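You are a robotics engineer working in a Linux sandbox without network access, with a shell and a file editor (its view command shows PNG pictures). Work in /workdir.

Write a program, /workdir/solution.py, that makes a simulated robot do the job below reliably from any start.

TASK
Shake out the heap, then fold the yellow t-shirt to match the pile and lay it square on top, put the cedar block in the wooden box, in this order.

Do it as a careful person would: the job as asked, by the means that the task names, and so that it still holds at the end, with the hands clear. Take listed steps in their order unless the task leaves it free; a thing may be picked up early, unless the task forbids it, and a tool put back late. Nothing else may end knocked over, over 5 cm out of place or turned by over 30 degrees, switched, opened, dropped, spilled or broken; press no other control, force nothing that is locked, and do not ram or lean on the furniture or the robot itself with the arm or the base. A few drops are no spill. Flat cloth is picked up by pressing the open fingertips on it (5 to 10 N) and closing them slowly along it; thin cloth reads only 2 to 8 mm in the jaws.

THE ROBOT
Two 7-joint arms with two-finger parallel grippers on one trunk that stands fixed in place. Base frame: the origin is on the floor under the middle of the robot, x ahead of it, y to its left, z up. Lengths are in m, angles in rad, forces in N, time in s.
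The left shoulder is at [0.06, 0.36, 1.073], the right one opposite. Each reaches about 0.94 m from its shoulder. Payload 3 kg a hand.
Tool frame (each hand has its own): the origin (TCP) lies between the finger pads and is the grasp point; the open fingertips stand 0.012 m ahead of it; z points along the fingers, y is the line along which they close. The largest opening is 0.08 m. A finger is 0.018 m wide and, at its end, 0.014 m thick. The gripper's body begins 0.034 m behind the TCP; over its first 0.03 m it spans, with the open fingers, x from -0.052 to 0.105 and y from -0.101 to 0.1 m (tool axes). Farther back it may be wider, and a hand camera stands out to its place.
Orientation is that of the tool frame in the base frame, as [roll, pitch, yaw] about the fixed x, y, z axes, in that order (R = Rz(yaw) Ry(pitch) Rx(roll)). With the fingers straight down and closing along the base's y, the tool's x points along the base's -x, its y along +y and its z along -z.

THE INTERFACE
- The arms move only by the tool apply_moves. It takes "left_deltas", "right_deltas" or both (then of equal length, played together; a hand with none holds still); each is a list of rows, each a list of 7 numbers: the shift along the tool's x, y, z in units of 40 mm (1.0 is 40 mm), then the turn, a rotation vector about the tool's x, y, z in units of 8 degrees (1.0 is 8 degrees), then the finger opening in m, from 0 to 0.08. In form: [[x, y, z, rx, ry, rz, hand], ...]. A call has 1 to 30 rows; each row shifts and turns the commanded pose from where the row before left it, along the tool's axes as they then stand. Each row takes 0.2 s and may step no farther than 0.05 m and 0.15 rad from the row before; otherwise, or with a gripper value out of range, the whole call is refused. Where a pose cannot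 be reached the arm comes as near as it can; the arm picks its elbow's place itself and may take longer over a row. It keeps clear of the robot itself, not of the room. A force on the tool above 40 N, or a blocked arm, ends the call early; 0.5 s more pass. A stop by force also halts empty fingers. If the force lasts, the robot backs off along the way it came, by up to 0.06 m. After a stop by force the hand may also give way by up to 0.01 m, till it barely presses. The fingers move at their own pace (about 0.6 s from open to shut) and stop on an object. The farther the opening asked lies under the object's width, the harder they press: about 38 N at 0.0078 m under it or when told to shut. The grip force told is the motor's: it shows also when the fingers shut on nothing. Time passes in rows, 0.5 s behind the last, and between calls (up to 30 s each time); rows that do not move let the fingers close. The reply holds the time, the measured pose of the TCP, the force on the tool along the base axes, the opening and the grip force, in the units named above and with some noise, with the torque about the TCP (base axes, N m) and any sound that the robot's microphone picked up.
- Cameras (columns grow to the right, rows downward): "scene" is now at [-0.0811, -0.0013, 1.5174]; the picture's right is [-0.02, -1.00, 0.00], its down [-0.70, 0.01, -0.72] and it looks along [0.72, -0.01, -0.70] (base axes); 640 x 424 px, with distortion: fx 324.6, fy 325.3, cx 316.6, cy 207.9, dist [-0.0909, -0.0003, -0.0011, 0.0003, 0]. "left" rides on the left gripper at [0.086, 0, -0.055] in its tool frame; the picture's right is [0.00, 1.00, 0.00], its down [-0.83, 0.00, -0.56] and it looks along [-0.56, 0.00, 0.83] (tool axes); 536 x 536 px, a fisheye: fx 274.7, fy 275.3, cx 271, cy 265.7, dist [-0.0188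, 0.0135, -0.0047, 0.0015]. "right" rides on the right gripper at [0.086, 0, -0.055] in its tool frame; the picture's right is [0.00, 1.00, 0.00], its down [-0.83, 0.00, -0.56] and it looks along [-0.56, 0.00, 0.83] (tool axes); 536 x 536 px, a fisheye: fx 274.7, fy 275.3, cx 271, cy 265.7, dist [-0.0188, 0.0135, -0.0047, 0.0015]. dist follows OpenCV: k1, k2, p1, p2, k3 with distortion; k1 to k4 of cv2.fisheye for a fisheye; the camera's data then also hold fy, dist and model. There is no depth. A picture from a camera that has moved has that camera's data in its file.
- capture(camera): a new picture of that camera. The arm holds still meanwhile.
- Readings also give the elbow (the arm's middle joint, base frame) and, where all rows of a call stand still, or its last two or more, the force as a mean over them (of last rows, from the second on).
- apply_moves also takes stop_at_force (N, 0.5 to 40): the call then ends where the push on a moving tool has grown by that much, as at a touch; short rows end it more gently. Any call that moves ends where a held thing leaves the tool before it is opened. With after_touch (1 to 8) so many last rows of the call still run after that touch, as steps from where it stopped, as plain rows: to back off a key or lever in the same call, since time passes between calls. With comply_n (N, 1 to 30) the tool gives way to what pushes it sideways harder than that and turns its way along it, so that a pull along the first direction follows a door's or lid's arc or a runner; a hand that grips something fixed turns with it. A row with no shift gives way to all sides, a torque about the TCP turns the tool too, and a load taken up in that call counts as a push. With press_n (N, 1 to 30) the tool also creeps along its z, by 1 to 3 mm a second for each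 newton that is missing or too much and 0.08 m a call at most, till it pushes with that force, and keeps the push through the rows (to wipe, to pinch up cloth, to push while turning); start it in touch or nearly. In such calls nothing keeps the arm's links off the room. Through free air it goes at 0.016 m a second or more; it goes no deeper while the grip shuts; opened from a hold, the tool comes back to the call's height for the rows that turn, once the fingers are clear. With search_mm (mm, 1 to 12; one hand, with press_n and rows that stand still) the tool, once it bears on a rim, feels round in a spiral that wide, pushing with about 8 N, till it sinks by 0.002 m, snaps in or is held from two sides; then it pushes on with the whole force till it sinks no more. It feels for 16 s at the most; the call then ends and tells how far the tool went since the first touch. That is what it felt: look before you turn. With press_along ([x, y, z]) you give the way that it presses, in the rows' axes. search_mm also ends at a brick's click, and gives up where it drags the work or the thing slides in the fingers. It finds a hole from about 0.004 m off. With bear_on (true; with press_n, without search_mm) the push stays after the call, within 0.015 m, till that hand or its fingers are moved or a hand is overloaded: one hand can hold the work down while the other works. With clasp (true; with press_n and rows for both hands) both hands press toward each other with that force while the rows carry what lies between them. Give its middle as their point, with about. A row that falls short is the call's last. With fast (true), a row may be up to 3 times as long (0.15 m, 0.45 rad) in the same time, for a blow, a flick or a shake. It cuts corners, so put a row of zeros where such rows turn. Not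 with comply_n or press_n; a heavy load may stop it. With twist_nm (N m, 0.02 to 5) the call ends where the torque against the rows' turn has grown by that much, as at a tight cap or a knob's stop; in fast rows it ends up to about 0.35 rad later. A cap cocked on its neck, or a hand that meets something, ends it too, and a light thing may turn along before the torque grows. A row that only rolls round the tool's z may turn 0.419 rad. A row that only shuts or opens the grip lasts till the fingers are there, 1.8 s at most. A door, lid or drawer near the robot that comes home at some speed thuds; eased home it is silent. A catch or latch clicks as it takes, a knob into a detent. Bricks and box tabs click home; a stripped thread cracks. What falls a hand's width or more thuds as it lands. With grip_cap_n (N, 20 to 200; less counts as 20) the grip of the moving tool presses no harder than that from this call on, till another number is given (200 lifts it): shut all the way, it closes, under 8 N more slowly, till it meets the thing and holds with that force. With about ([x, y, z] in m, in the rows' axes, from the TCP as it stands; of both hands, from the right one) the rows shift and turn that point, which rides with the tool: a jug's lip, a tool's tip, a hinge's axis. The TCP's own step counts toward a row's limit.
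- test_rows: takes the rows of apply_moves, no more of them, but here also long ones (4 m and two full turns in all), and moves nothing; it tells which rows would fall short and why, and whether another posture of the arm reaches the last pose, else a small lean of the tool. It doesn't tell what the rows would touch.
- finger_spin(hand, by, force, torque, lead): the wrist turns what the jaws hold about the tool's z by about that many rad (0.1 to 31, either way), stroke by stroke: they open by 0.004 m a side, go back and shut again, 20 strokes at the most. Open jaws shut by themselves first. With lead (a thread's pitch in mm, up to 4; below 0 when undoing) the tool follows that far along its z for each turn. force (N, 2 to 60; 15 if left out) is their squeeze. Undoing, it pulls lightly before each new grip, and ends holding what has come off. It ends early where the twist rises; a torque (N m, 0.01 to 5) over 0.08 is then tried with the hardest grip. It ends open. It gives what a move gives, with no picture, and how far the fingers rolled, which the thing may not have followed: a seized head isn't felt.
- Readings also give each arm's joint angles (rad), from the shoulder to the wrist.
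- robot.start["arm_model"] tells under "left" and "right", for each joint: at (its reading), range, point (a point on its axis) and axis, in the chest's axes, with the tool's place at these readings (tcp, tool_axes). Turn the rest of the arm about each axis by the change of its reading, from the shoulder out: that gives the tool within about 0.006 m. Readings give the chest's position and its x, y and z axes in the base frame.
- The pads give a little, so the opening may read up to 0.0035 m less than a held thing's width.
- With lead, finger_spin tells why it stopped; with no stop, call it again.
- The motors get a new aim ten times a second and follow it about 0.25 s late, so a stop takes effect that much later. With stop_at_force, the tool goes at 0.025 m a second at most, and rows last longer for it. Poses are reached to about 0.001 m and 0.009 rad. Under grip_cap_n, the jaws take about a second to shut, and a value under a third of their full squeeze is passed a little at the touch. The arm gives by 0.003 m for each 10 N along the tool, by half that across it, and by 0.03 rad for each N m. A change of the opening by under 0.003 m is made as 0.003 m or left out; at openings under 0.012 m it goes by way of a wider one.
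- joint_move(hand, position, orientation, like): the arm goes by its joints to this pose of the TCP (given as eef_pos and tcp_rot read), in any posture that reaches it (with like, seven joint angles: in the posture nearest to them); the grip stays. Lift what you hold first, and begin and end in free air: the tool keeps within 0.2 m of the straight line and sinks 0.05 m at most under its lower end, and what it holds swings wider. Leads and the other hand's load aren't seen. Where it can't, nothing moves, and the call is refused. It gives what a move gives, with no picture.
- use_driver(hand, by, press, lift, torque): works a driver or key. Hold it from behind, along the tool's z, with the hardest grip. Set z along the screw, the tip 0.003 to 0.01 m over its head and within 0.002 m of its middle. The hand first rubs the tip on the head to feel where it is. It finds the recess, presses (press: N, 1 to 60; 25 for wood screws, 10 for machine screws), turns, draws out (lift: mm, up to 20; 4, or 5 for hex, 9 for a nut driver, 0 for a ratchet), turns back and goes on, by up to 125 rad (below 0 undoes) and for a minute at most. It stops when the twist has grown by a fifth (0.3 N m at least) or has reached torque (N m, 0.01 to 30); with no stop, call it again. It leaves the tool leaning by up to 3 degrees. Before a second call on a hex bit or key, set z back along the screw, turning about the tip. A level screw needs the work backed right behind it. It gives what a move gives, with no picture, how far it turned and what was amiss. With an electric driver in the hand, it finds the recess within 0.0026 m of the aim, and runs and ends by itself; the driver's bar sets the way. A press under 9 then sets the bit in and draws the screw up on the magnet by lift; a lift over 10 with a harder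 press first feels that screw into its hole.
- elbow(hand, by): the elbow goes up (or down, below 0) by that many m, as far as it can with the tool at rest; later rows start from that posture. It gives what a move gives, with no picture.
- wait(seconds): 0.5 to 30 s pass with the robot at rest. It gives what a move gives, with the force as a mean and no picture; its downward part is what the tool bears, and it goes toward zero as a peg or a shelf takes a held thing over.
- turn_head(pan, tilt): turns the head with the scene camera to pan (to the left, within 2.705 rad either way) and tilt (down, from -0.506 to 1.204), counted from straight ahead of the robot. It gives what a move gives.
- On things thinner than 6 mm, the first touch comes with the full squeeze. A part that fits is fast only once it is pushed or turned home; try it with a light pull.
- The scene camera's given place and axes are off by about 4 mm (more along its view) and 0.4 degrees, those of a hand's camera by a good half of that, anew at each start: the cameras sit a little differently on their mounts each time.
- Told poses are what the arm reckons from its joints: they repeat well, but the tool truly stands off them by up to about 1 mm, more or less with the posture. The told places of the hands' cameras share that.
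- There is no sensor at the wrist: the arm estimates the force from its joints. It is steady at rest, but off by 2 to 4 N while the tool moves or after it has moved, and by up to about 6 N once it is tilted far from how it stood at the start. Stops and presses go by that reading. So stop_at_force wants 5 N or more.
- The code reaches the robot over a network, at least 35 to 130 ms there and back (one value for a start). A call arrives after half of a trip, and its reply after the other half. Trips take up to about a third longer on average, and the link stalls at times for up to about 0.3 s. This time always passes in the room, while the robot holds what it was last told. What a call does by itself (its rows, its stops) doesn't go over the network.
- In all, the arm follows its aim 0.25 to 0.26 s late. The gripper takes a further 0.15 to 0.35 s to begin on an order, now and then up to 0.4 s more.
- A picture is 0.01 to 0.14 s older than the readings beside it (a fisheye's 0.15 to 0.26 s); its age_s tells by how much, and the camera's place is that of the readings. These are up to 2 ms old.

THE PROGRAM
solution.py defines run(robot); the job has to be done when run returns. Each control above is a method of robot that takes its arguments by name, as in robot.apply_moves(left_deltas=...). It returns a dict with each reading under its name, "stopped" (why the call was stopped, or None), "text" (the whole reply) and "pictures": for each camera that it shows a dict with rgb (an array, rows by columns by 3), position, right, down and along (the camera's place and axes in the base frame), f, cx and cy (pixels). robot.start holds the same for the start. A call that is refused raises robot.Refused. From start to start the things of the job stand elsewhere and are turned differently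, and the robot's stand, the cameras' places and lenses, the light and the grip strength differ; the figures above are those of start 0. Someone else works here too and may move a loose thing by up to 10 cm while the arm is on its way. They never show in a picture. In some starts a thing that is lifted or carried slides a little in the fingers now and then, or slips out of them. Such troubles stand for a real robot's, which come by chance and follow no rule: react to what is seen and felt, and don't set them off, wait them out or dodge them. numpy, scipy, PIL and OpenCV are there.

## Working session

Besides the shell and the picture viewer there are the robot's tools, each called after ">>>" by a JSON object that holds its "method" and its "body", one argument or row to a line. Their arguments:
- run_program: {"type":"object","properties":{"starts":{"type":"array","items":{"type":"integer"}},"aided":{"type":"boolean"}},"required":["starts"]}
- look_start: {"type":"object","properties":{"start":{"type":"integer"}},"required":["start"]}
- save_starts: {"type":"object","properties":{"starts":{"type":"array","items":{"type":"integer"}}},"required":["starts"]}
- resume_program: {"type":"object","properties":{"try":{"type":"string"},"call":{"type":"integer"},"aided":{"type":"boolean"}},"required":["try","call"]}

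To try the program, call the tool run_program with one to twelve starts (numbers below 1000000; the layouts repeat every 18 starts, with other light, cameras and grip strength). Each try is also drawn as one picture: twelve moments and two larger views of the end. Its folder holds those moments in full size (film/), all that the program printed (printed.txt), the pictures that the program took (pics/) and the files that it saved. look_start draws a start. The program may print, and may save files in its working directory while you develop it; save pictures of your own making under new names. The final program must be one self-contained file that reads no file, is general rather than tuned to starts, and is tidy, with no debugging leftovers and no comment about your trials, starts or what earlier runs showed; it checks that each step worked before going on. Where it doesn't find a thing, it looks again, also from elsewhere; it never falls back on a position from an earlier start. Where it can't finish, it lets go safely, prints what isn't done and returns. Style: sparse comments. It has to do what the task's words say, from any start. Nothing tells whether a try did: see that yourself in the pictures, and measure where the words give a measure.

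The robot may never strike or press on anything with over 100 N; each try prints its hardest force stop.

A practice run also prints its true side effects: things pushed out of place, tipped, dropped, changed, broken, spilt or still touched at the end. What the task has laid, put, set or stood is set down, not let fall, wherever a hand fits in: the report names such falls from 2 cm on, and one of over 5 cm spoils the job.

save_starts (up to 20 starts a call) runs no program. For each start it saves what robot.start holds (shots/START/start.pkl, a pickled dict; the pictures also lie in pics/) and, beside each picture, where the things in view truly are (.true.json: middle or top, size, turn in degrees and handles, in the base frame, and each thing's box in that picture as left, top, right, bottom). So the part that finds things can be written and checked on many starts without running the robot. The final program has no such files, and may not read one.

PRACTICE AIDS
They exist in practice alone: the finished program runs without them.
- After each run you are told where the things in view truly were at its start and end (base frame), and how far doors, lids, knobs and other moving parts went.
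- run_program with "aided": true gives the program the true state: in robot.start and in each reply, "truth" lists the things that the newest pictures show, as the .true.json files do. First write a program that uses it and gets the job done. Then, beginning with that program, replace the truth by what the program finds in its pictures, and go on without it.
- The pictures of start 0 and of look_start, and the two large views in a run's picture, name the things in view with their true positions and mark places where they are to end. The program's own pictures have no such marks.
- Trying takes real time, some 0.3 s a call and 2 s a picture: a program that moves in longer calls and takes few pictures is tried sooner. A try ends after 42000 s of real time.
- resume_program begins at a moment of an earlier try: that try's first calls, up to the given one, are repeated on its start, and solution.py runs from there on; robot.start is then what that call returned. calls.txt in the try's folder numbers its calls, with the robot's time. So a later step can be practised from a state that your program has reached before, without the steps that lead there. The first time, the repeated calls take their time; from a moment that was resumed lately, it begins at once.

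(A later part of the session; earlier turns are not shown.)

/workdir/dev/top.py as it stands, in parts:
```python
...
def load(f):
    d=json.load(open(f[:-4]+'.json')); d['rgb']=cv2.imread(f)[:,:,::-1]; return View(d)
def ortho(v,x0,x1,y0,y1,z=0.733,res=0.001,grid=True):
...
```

```bash
cd /workdir; ls runs | head -100; ls runs/014_start0; cat runs/014_start0/log.txt; cat dev/mont.py dev/top.py; cat dev/mock3.py | head -80
```

```text
002_start1
003_start3
004_start0
004_start2
004_start3
004_start4
005_start13
005_start14
005_start3
005_start4
005_start7
005_start8
005_start9
006_start3
007_start3
008_start0
008_start1
008_start13
008_start14
008_start15
008_start16
008_start3
008_start4
008_start6
008_start7
008_start8
008_start9
009_start16
010_start16
011_start16
012_start16
013_start16
014_start0
014_start1
014_start10
014_start11
014_start12
014_start17
014_start2
014_start3
014_start5
014_start6
014_start7
014_start8
calls.txt
film
film.png
log.txt
pics
printed.txt
solution.py
v_0over_left.json
v_0over_left.png
v_0over_right.json
v_0over_right.png
v_0over_scene.json
v_0over_scene.png
v_1close0_left.json
v_1close0_left.png
v_1close0_right.json
v_1close0_right.png
v_1close1_left.json
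v_1close1_left.png
v_1close1_right.json
v_1close1_right.png
v_2block_right.json
v_2block_right.png
  # 0over {'own_corners': [[0.695, 0.356, 0.731], [0.704, 0.284, 0.731], [0.601, 0.228, 0.731], [0.776, 0.332, 0.731]], 'neck': [0.677, 0.193, 0.735], 'lies_open': 0.2, 'top_z': 0.841}
  # 0over {'own_corners': [[0.695, 0.356, 0.731], [0.704, 0.284, 0.731], [0.601, 0.228, 0.731], [0.776, 0.332, 0.731]], 'neck': [0.677, 0.193, 0.735], 'lies_open': 0.2, 'top_z': 0.841}
  # 0over {'own_corners': [[0.695, 0.356, 0.731], [0.704, 0.284, 0.731], [0.601, 0.228, 0.731], [0.776, 0.332, 0.731]], 'neck': [0.677, 0.193, 0.735], 'lies_open': 0.2, 'top_z': 0.841}
{'yellow t-shirt': {'name': 'yellow t-shirt', 'centre': [0.699, 0.277, 0.762], 'corners': [[0.75, 0.378, 0.734], [0.582, 0.229, 0.738], [0.655, 0.179, 0.732], [0.799, 0.348, 0.734]], 'top_z': 0.841, 'own_corners': [[0.695, 0.356, 0.731], [0.704, 0.284, 0.731], [0.601, 0.228, 0.731], [0.776, 0.332, 0.731]], 'lies_open': 0.2, 'neck': [0.677, 0.193, 0.735]}, 'folded green t-shirt': {'name': 'folded green t-shirt', 'centre': [0.716, -0.181, 0.766], 'size': [0.189, 0.229, 0.021], 'yaw': -92.0, 'tilt': 0, 'foot_top_z': [0.756, 0.777]}, 'cedar block': {'name': 'cedar block', 'centre': [0.63, -0.443, 0.74], 'size': [0.07, 0.032, 0.02], 'yaw': -76.0, 'tilt': 0, 'foot_top_z': [0.73, 0.75]}, 'wooden box': {'name': 'wooden box', 'centre': [0.72, -0.215, 0.75], 'size': [0.28, 0.28, 0.04], 'yaw': -94.0, 'tilt': 0, 'foot_top_z': [0.73, 0.77]}, 'folded blue t-shirt': {'name': 'folded blue t-shirt', 'centre': [0.726, -0.192, 0.745], 'size': [0.189, 0.229, 0.021], 'yaw': -95.0, 'tilt': 0, 'foot_top_z': [0.733, 0.757]}}
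  # 1close0 {'own_corners': [[0.695, 0.356, 0.731], [0.704, 0.284, 0.731], [0.601, 0.228, 0.731], [0.776, 0.332, 0.731]], 'neck': [0.677, 0.193, 0.735], 'lies_open': 0.2, 'top_z': 0.841}
  # 1close1 {'own_corners': [[0.695, 0.356, 0.731], [0.704, 0.284, 0.731], [0.601, 0.228, 0.731], [0.776, 0.332, 0.731]], 'neck': [0.677, 0.193, 0.735], 'lies_open': 0.2, 'top_z': 0.841}
  # 2block {'own_corners': [[0.695, 0.356, 0.731], [0.704, 0.284, 0.731], [0.601, 0.228, 0.731], [0.776, 0.332, 0.731]], 'neck': [0.677, 0.193, 0.735], 'lies_open': 0.2, 'top_z': 0.841}
{'name': 'cedar block', 'centre': [0.63, -0.443, 0.74], 'size': [0.07, 0.032, 0.02], 'yaw': -76.0, 'tilt': 0, 'foot_top_z': [0.73, 0.75]}
end real=48 t=11.9 l p=[0.55, 0.3, 1.049] w=0.0801 F=[-0.1, 0.8, 0.2] r p=[0.63, -0.442, 0.869] w=0.0801 F=[1.2, -1.2, 1.7] stop= None
import sys,glob,cv2,numpy as np
# usage: mont.py out cols scale file...   (file[@x0,y0,x1,y1])
out,cols,h=sys.argv[1],int(sys.argv[2]),int(sys.argv[3]); ims=[]
for a in sys.argv[4:]:
    pat,*crop=a.split('@')
    for f in sorted(glob.glob(pat)):
        im=cv2.imread(f)
        if crop:
            x0,y0,x1,y1=map(int,crop[0].split(',')); im=im[y0:y1,x0:x1]
        im=cv2.resize(im,(int(im.shape[1]*h/im.shape[0]),h),interpolation=cv2.INTER_CUBIC if h>im.shape[0] else cv2.INTER_AREA)
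        p=f.split('/'); lab=(p[1] if len(p)>2 else '')+' '+p[-1][:-4]
        cv2.putText(im,lab,(3,12),0,0.42,(0,0,0),3); cv2.putText(im,lab,(3,12),0,0.42,(255,255,255),1)
        ims.append(im)
rows=[np.hstack(ims[i:i+cols]) for i in range(0,len(ims),cols)]
W=max(r.shape[1] for r in rows)
cv2.imwrite('pics/'+out+'.png',np.vstack([np.pad(r,((0,0),(0,W-r.shape[1]),(0,0))) for r in rows]))
import sys,json,cv2,numpy as np
sys.path.insert(0,'/workdir/dev')
from base import *
def load(f):
    d=json.load(open(f[:-4]+'.json')); d['rgb']=cv2.imread(f)[:,:,::-1]; return View(d)
def ortho(v,x0,x1,y0,y1,z=0.733,res=0.001,grid=True):
    xs=np.arange(x1,x0,-res); ys=np.arange(y1,y0,-res)
    P=np.stack([*np.meshgrid(xs,ys,indexing='ij'),np.full((len(xs),len(ys)),z)],-1)
    im=v.sample(P)[:,:,::-1].copy()
    if grid:
        for x in np.arange(np.ceil(x0*10)/10,x1,0.1):
            r=int(round((x1-x)/res)); cv2.putText(im,'%.1f'%x,(0,r+4),0,0.4,(255,0,0),1)
            for y in np.arange(np.ceil(y0*10)/10,y1,0.1):
                c=int(round((y1-y)/res)); cv2.drawMarker(im,(c,r),(255,0,0),0,7,1)
        for y in np.arange(np.ceil(y0*10)/10,y1,0.1):
            cv2.putText(im,'%.1f'%y,(int((y1-y)/res)-12,len(xs)-4),0,0.4,(255,0,0),1)
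    return im
if __name__=='__main__':
    out=sys.argv[1]; x0,x1,y0,y1,z,res=map(float,sys.argv[2].split(','))
    cv2.imwrite('pics/'+out+'.png',ortho(load(sys.argv[3]),x0,x1,y0,y1,z,res))
import sys; sys.path.insert(0,'/workdir/dev')
from mock import *
S=load(); n=int(sys.argv[1]); d=f'/tmp/mock/000_start{n}'; os.makedirs(d,exist_ok=True); os.chdir(d); open('log.txt','w').close()
e,yc=S.layout(n)
r=Robot(n,lambda r:[dict(name='yellow t-shirt',centre=[0,0,0])])
A=S.Arms(r); A.go({"left": S.Pose(S.vec(e + 0.1, yc-.02, 1.01), 0.0, S.NO, 0.08), "right": S.Pose(S.vec(e + 0.03, yc - 0.35, 0.95), 45.0, S.NO, 0.08)}); r.start={**r.start,**A.state,'pictures':r.start['pictures']}
def fake(A,tag,*a,**k):
    w=0.204 if tag!='7two' else 0.09
    return np.stack(np.meshgrid(np.arange(e+.054,e+.268,.002),np.arange(yc-.02-w,yc-.02+w,.002)),-1).reshape(-1,2)
S.outline=fake; r.t=0; S.run(r); print(r.t,r.n)
```

```bash
cd /workdir; python3 dev/mont.py m1 4 480 'runs/014_start*/v_1close0_left.png'; python3 dev/mont.py m2 4 480 'runs/014_start*/v_1close0_right.png'
```

```text
(no output)
```

View /workdir/pics/m1.png

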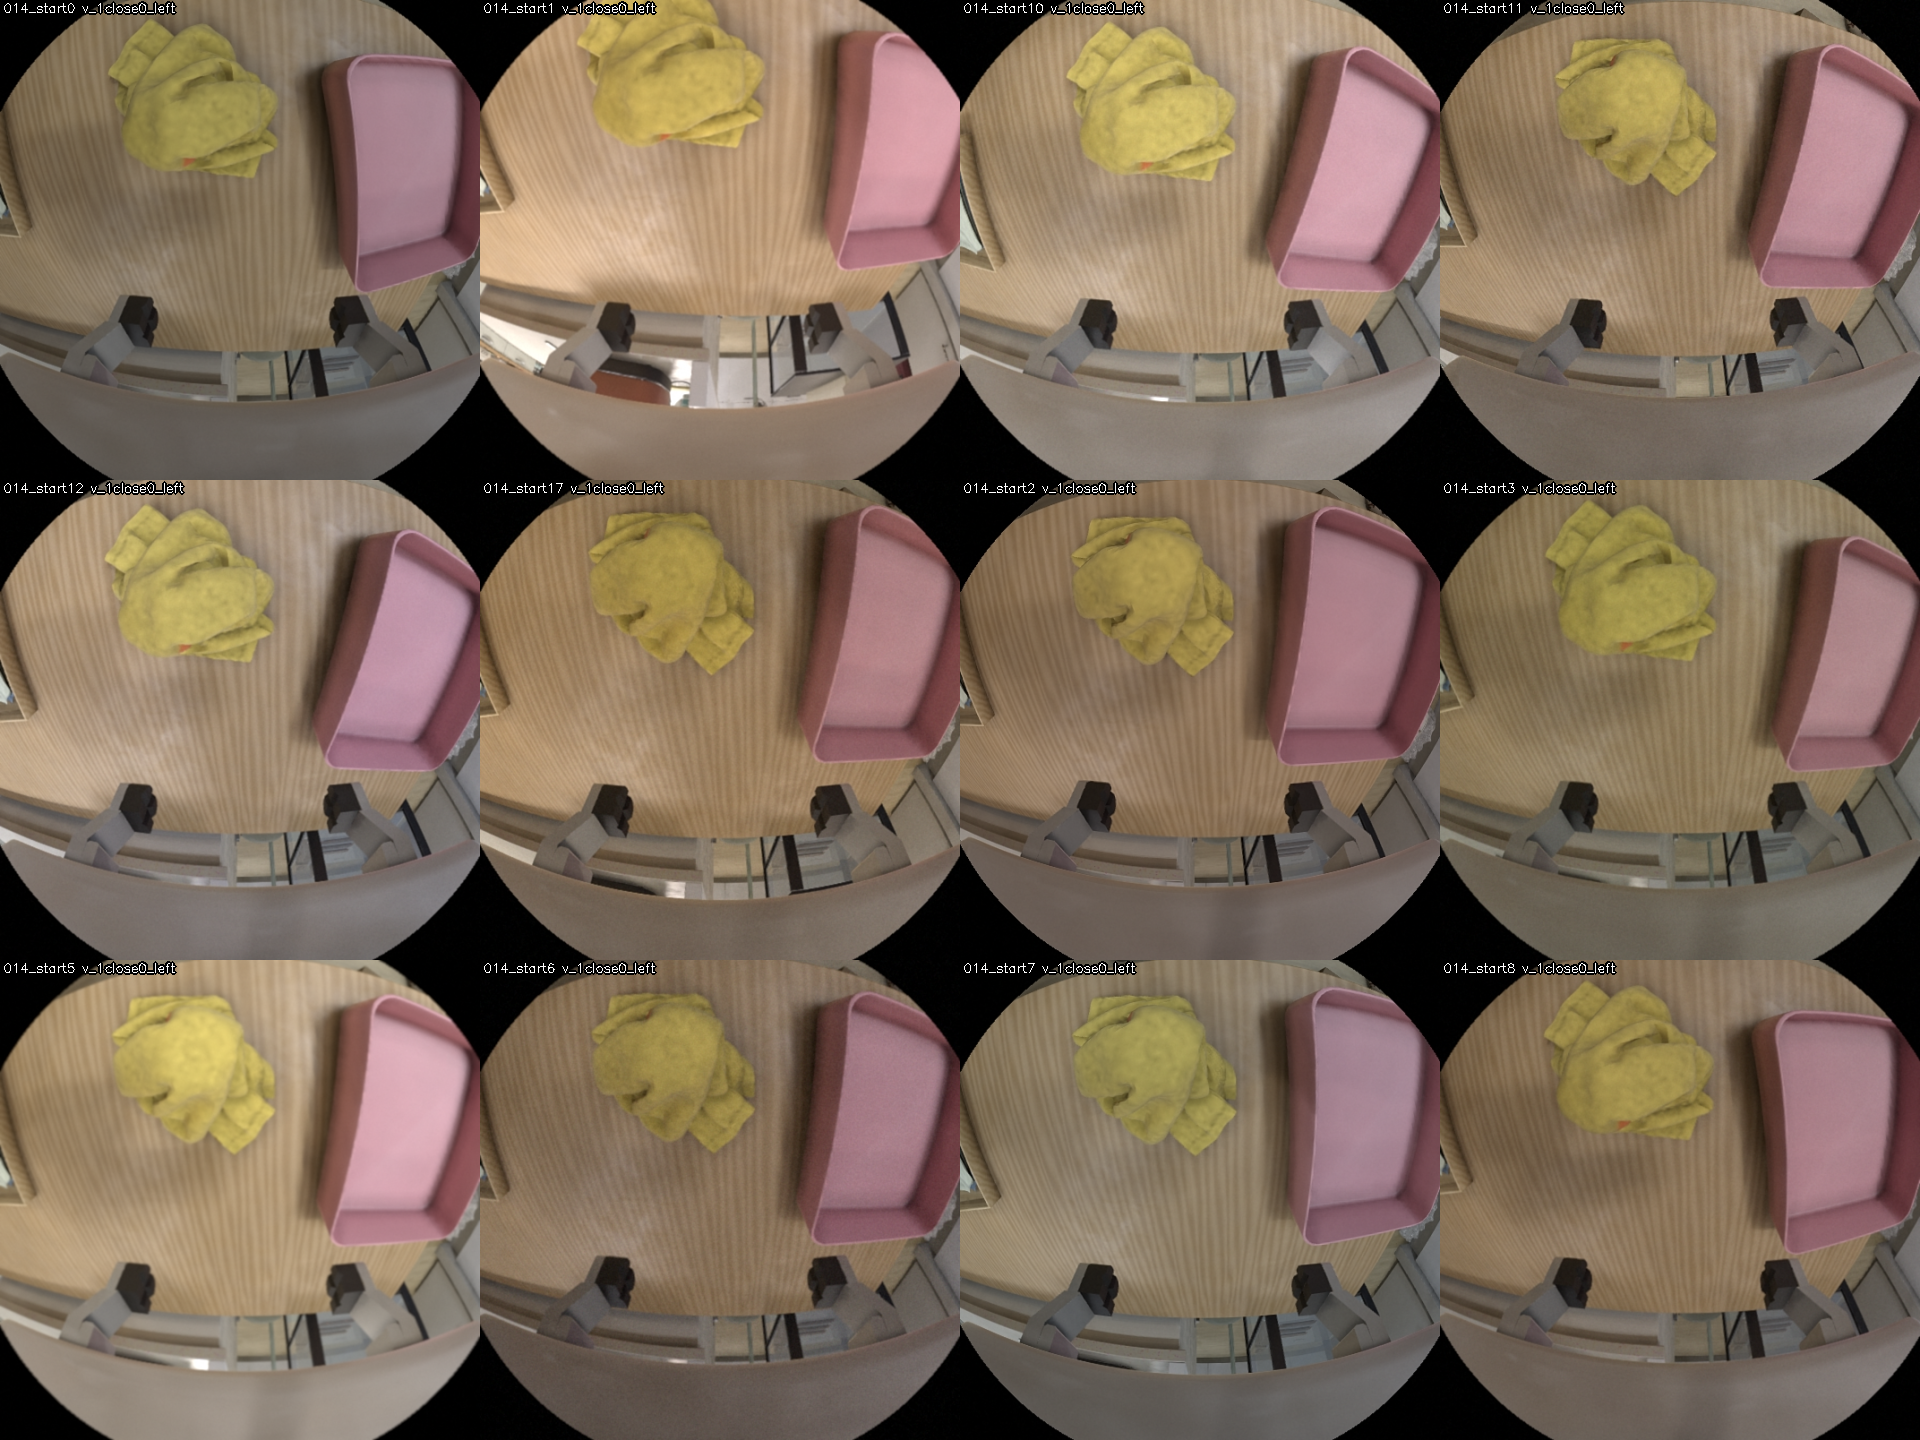

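View /workdir/pics/m2.png

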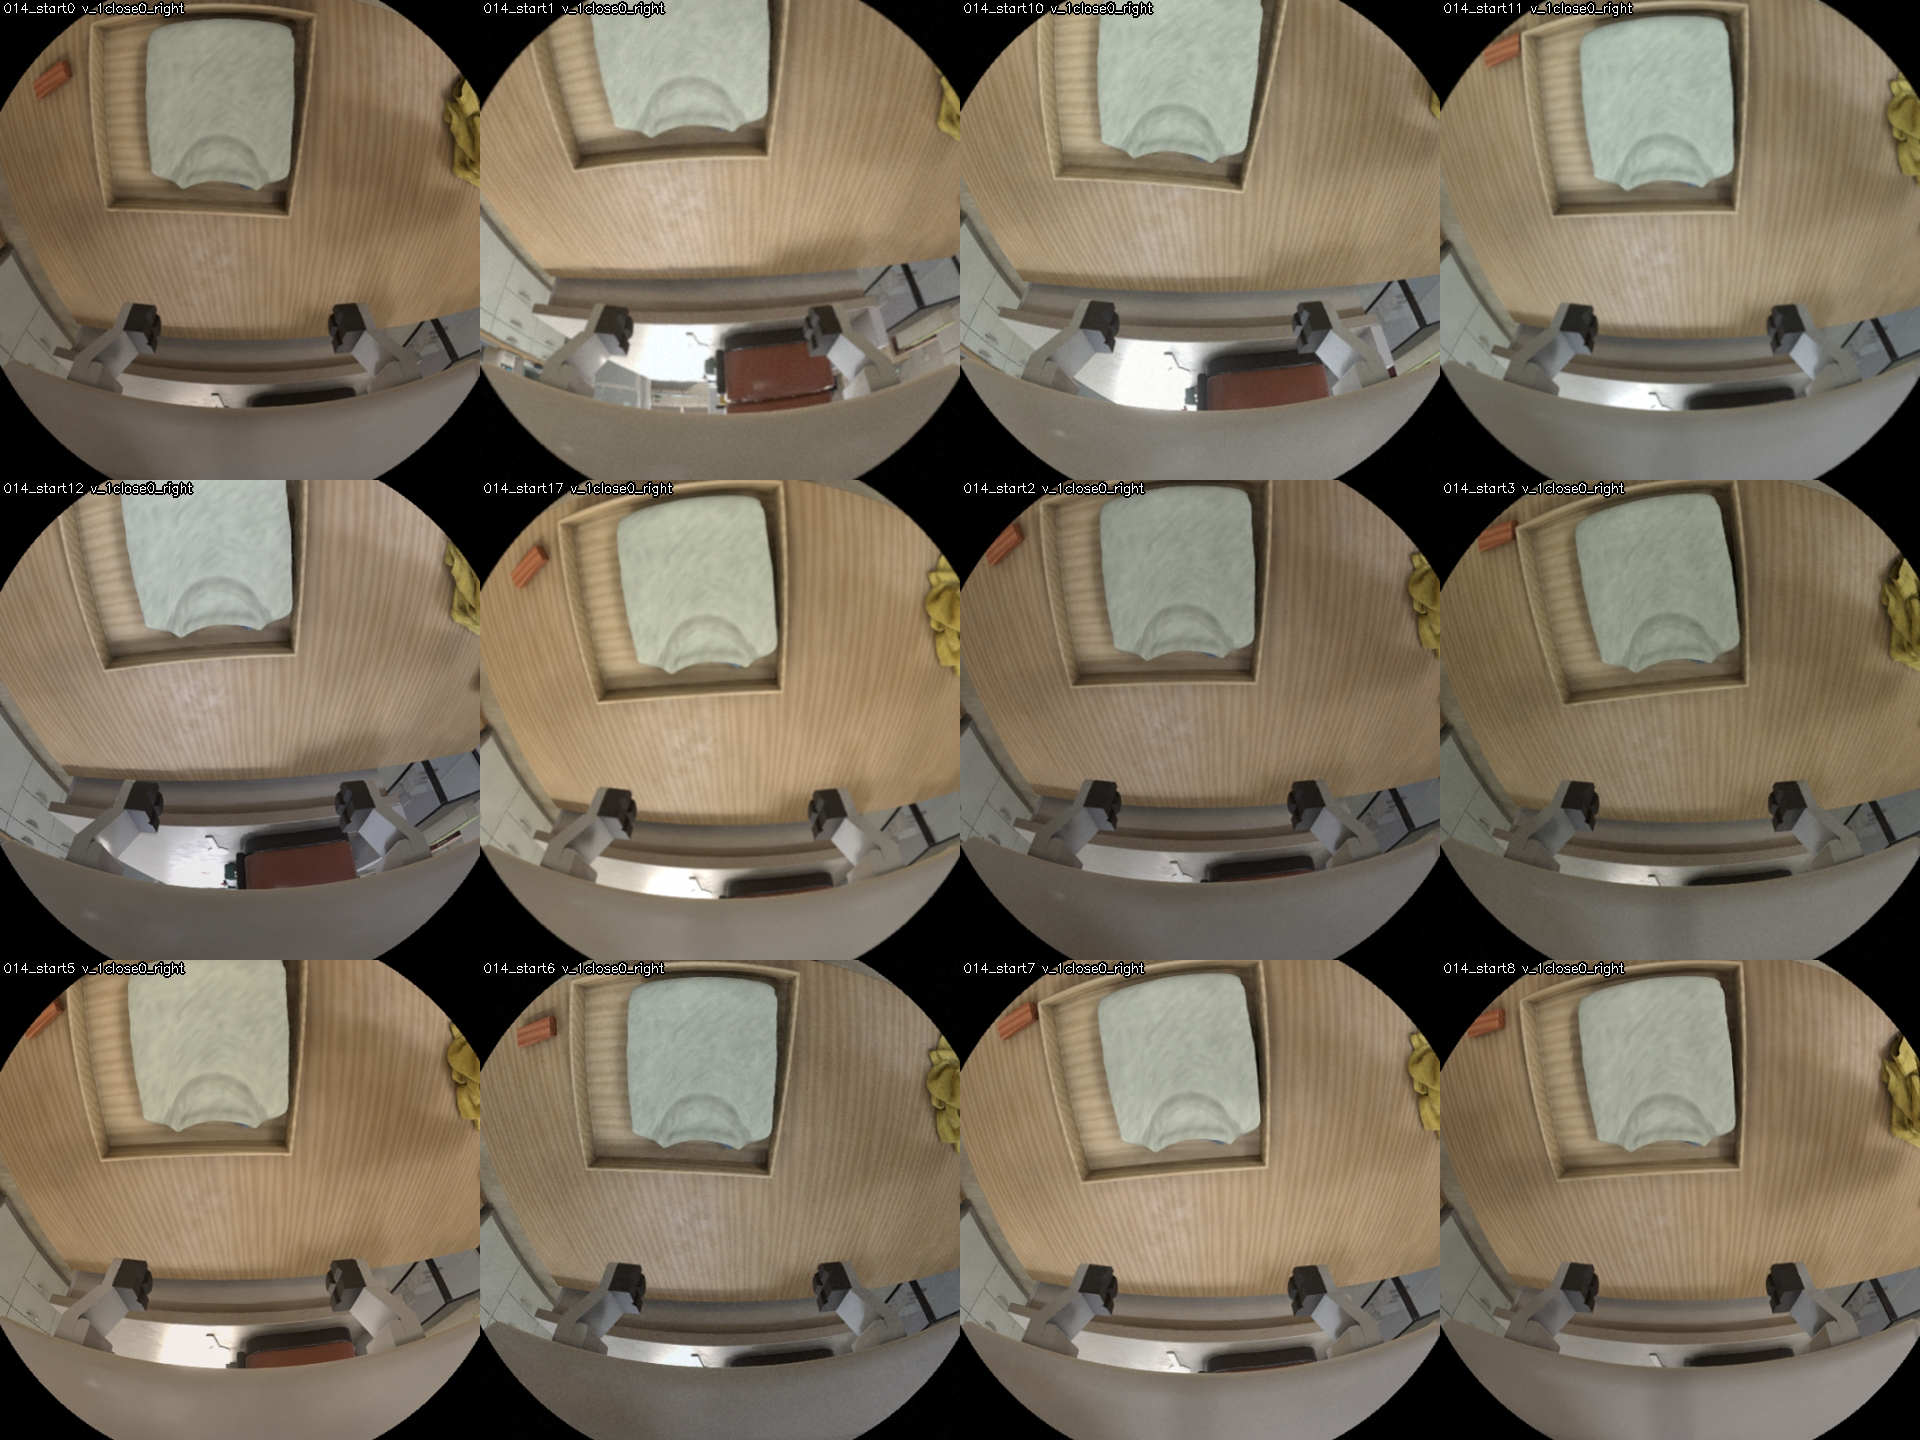

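```bash
cd /workdir; python3 dev/mont.py m1 4 320 'runs/014_start*/v_0over_scene.png'; python3 dev/mont.py m2 6 320 'runs/014_start*/v_0over_left.png' 'runs/014_start*/v_0over_right.png' 'runs/014_start*/v_2block_right.png'
```

```text
(no output)
```

View /workdir/pics/m1.png

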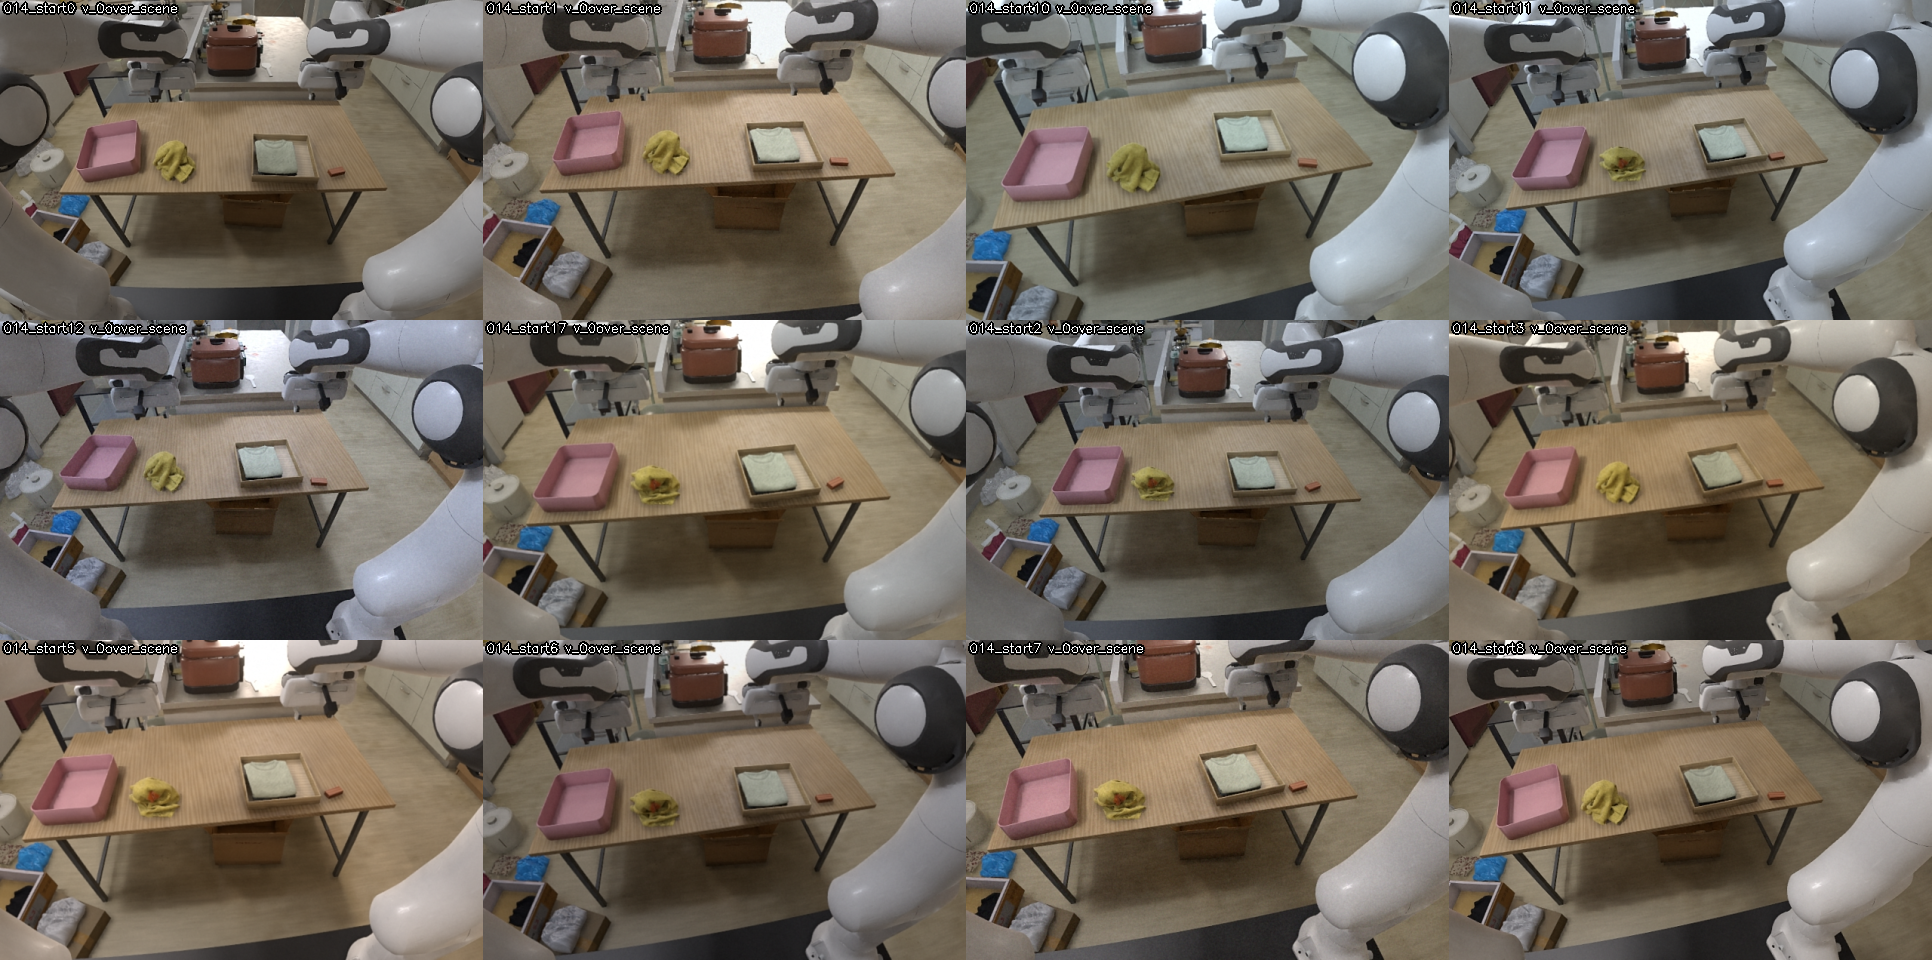

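View /workdir/pics/m2.png

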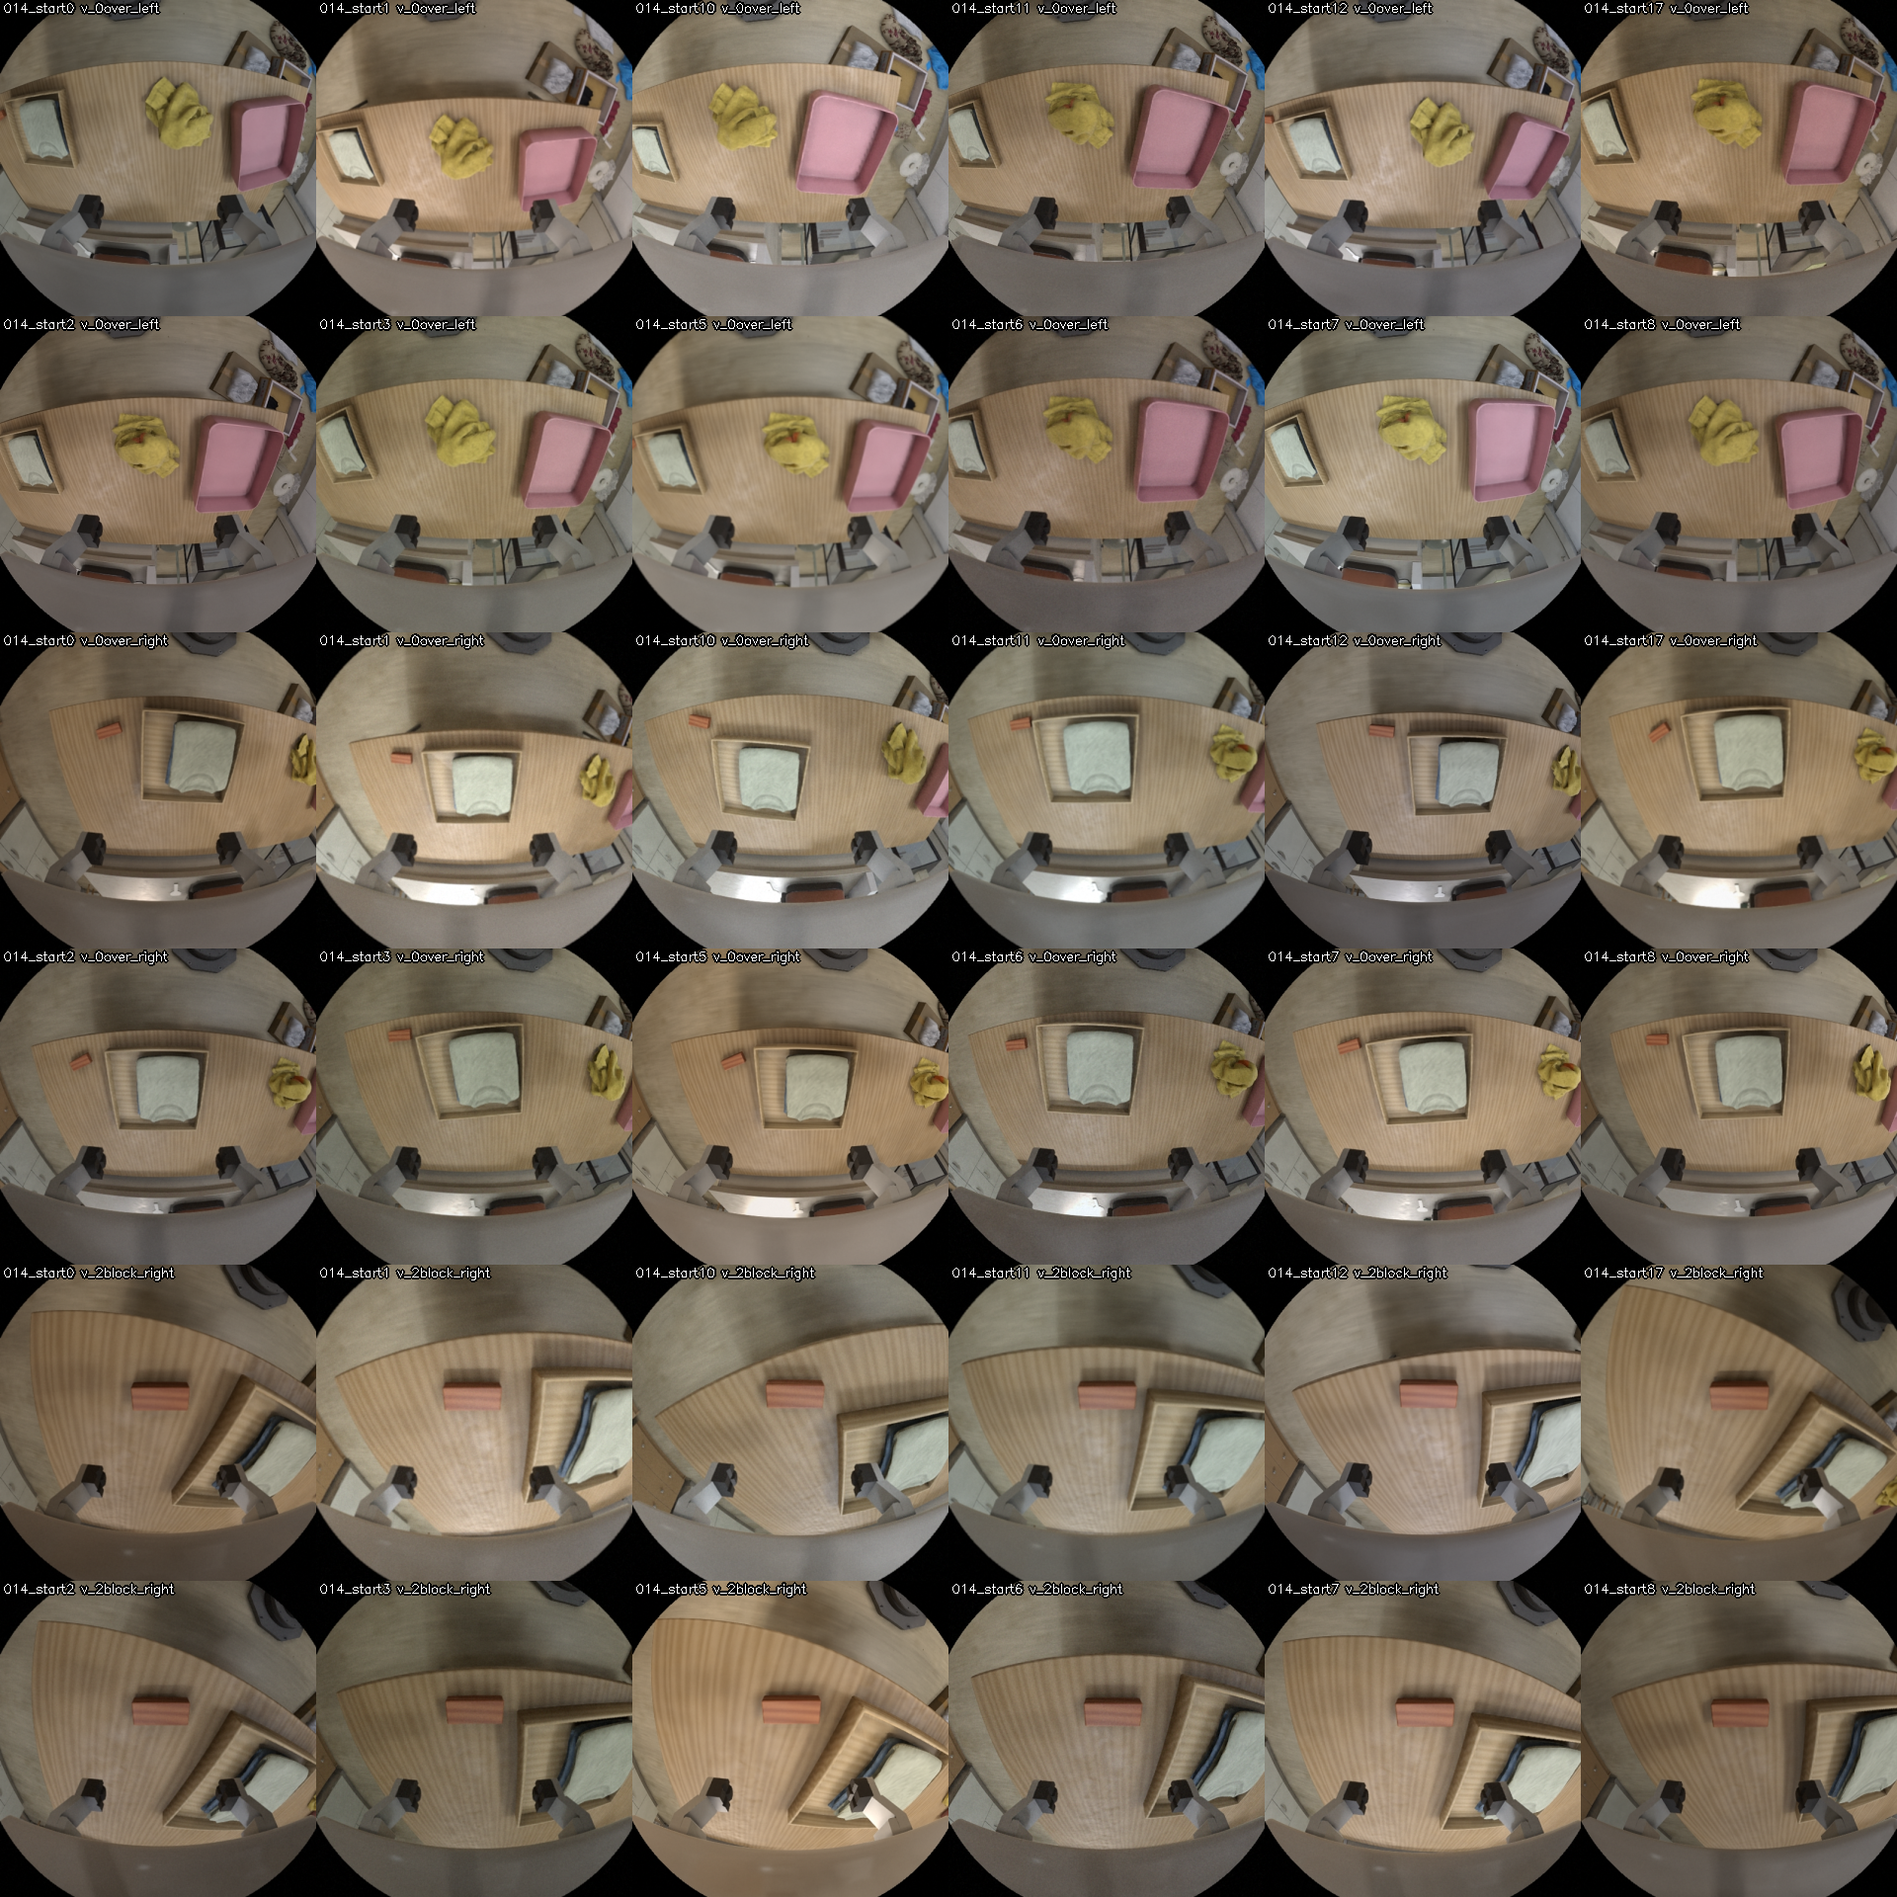

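```bash
cd /workdir; cat > dev/t1.py <<'E'
import sys,glob,re,ast; sys.path.insert(0,'/workdir/dev')
from top import *
ims=[]
for n in (0,10,17,6):
    d=f'runs/014_start{n}'
    T=[ast.literal_eval(l) for l in open(d+'/log.txt') if l.startswith("{'yellow")][0]
    t=T['yellow t-shirt']; c=t['centre']
    for f in ('v_0over_left','v_1close1_left'):
        v=load(f'{d}/{f}.png'); res=0.0008
        x1,y1=c[0]+0.17,c[1]+0.19
        im=ortho(v,c[0]-0.17,x1,c[1]-0.19,y1,0.733,res)
        for i,p in enumerate(t['own_corners']+[t['neck']]):
            q=(int((y1-p[1])/res),int((x1-p[0])/res)); cv2.circle(im,q,3,(0,0,255),-1); cv2.putText(im,str(i),q,0,0.5,(0,0,255),1)
        ims.append(im[:424,:474])
cv2.imwrite('pics/m1.png',np.vstack([np.hstack(ims[0::2]),np.hstack(ims[1::2])]))
E
python3 dev/t1.py; ls runs/008_start16 runs/008_start7; python3 dev/mont.py m2 7 420 'runs/008_start*/v_1hang0_scene.png@200,0,440,424' ; python3 dev/mont.py m3 6 320 'runs/008_start*/v_1hang0_right.png'; grep -h "1hang0\|^route" runs/008_start*/log.txt | uniq | cut -c1-200
```

```text
runs/008_start16:
calls.txt
film
film.png
log.txt
pics
printed.txt
solution.py
v_0heap_left.json
v_0heap_left.png
v_1hang0_right.json
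v_1hang0_right.png
v_1hang0_scene.json
v_1hang0_scene.png
v_2spread_scene.json
v_2spread_scene.png
v_3hh_scene.json
v_3hh_scene.png
v_3hhlaid_right.json
v_3hhlaid_right.png
v_3hhlaid_scene.json
v_3hhlaid_scene.png
v_3ss_left.json
v_3ss_left.png
v_3ss_scene.json
v_3ss_scene.png
v_4side_scene.json
v_4side_scene.png
v_4sideshaken_scene.json
v_4sideshaken_scene.png
v_5out_scene.json
v_5out_scene.png
v_6fliphang_scene.json
v_6fliphang_scene.png
v_6flipped_left.json
v_6flipped_left.png
v_6flipped_scene.json
v_6flipped_scene.png
v_6side_left.json
v_6side_left.png
v_6side_scene.json
v_6side_scene.png
v_7jhang_scene.json
v_7jhang_scene.png
v_7jturn_scene.json
v_7jturn_scene.png
v_7strip_left.json
v_7strip_left.png
v_7strip_scene.json
v_7strip_scene.png
v_8lift_scene.json
v_8lift_scene.png
v_8package_left.json
v_8package_left.png
v_8package_scene.json
v_8package_scene.png
v_8turned_scene.json
v_8turned_scene.png
v_9over_right.json
v_9over_right.png
v_9over_scene.json
v_9over_scene.png
v_9placed_right.json
v_9placed_right.png
v_9placed_scene.json
v_9placed_scene.png

runs/008_start7:
calls.txt
film
film.png
log.txt
pics
printed.txt
solution.py
v_0heap_left.json
v_0heap_left.png
v_1hang0_right.json
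v_1hang0_right.png
v_1hang0_scene.json
v_1hang0_scene.png
v_2spread_scene.json
v_2spread_scene.png
v_3ss_left.json
v_3ss_left.png
v_3ss_scene.json
v_3ss_scene.png
v_4side_scene.json
v_4side_scene.png
v_4sideshaken_scene.json
v_4sideshaken_scene.png
v_5out_scene.json
v_5out_scene.png
v_6fliphang_scene.json
v_6fliphang_scene.png
v_6flipped_left.json
v_6flipped_left.png
v_6flipped_scene.json
v_6flipped_scene.png
v_6side_left.json
v_6side_left.png
v_6side_scene.json
v_6side_scene.png
v_7jhang_scene.json
v_7jhang_scene.png
v_7jturn_scene.json
v_7jturn_scene.png
v_7strip_left.json
v_7strip_left.png
v_7strip_scene.json
v_7strip_scene.png
v_8lift_right.json
v_8lift_right.png
v_8lift_scene.json
v_8lift_scene.png
v_9over_right.json
v_9over_right.png
v_9over_scene.json
v_9over_scene.png
v_9placed_right.json
v_9placed_right.png
v_9placed_scene.json
v_9placed_scene.png
route X 1 1 0.54 0.18
  # 1hang0 {'own_corners': [[0.443, 0.113, 1.233], [0.37, 0.091, 1.22], [0.384, -0.011, 1.145], [0.469, 0.061, 1.146]], 'neck': [0.425, 0.046, 1.178], 'lies_open': 0.13, 'top_z': 1.431}
route F 0 1 0.64 0.07999999999999999
  # 1hang0 {'own_corners': [[0.476, 0.065, 0.967], [0.381, 0.054, 1.124], [0.4, 0.051, 1.405], [0.411, 0.016, 0.975]], 'neck': [0.426, 0.094, 1.186], 'lies_open': 0.1, 'top_z': 1.432}
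route F 0 1 0.54 0.07999999999999999
  # 1hang0 {'own_corners': [[0.458, 0.094, 0.971], [0.388, 0.041, 1.126], [0.399, 0.051, 1.407], [0.433, -0.001, 0.978]], 'neck': [0.418, 0.092, 1.188], 'lies_open': 0.1, 'top_z': 1.431}
route Y 0 1 0.54 0.07999999999999999
  # 1hang0 {'own_corners': [[0.42, 0.008, 1.213], [0.467, 0.036, 1.128], [0.434, 0.093, 1.115], [0.391, 0.042, 1.348]], 'neck': [0.4, 0.067, 1.224], 'lies_open': 0.11, 'top_z': 1.423}
route Y 0 0 0.54 0.07999999999999999
  # 1hang0 {'own_corners': [[0.483, 0.042, 0.949], [0.381, 0.064, 1.102], [0.39, 0.072, 1.399], [0.385, 0.022, 0.956]], 'neck': [0.449, 0.1, 1.172], 'lies_open': 0.1, 'top_z': 1.422}
route Y 0 1 0.54 0.13
  # 1hang0 {'own_corners': [[0.46, 0.095, 0.958], [0.383, 0.044, 1.113], [0.388, 0.069, 1.398], [0.434, 0.008, 0.965]], 'neck': [0.416, 0.09, 1.175], 'lies_open': 0.09, 'top_z': 1.428}
route Z 0 1 0.54 0.07999999999999999
  # 1hang0 {'own_corners': [[0.474, 0.075, 0.971], [0.39, 0.064, 1.123], [0.397, 0.061, 1.407], [0.417, 0.014, 0.977]], 'neck': [0.439, 0.097, 1.187], 'lies_open': 0.09, 'top_z': 1.432}
route Z 0 0 0.54 0.07999999999999999
  # 1hang0 {'own_corners': [[0.42, 0.006, 1.203], [0.48, 0.043, 1.14], [0.42, 0.086, 1.114], [0.389, 0.042, 1.349]], 'neck': [0.388, 0.079, 1.224], 'lies_open': 0.1, 'top_z': 1.422}
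route X 1 0 0.54 0.03
  # 1hang0 {'own_corners': [[0.398, 0.001, 1.233], [0.477, 0.018, 1.216], [0.433, 0.123, 1.152], [0.364, 0.053, 1.153]], 'neck': [0.409, 0.073, 1.192], 'lies_open': 0.13, 'top_z': 1.432}
route F 0 0 0.54 0.07999999999999999
  # 1hang0 {'own_corners': [[0.412, 0.0, 1.202], [0.477, 0.059, 1.126], [0.44, 0.084, 1.114], [0.379, 0.047, 1.35]], 'neck': [0.392, 0.076, 1.224], 'lies_open': 0.1, 'top_z': 1.422}
route Z 0 1 0.54 0.07999999999999999
  # 1hang0 {'own_corners': [[0.462, 0.091, 0.974], [0.388, 0.044, 1.127], [0.399, 0.055, 1.408], [0.434, 0.002, 0.977]], 'neck': [0.419, 0.092, 1.187], 'lies_open': 0.09, 'top_z': 1.431}
route F 0 1 0.54 0.07999999999999999
  # 1hang0 {'own_corners': [[0.474, 0.068, 0.966], [0.382, 0.062, 1.122], [0.402, 0.061, 1.402], [0.416, 0.024, 0.975]], 'neck': [0.426, 0.102, 1.187], 'lies_open': 0.1, 'top_z': 1.433}
```

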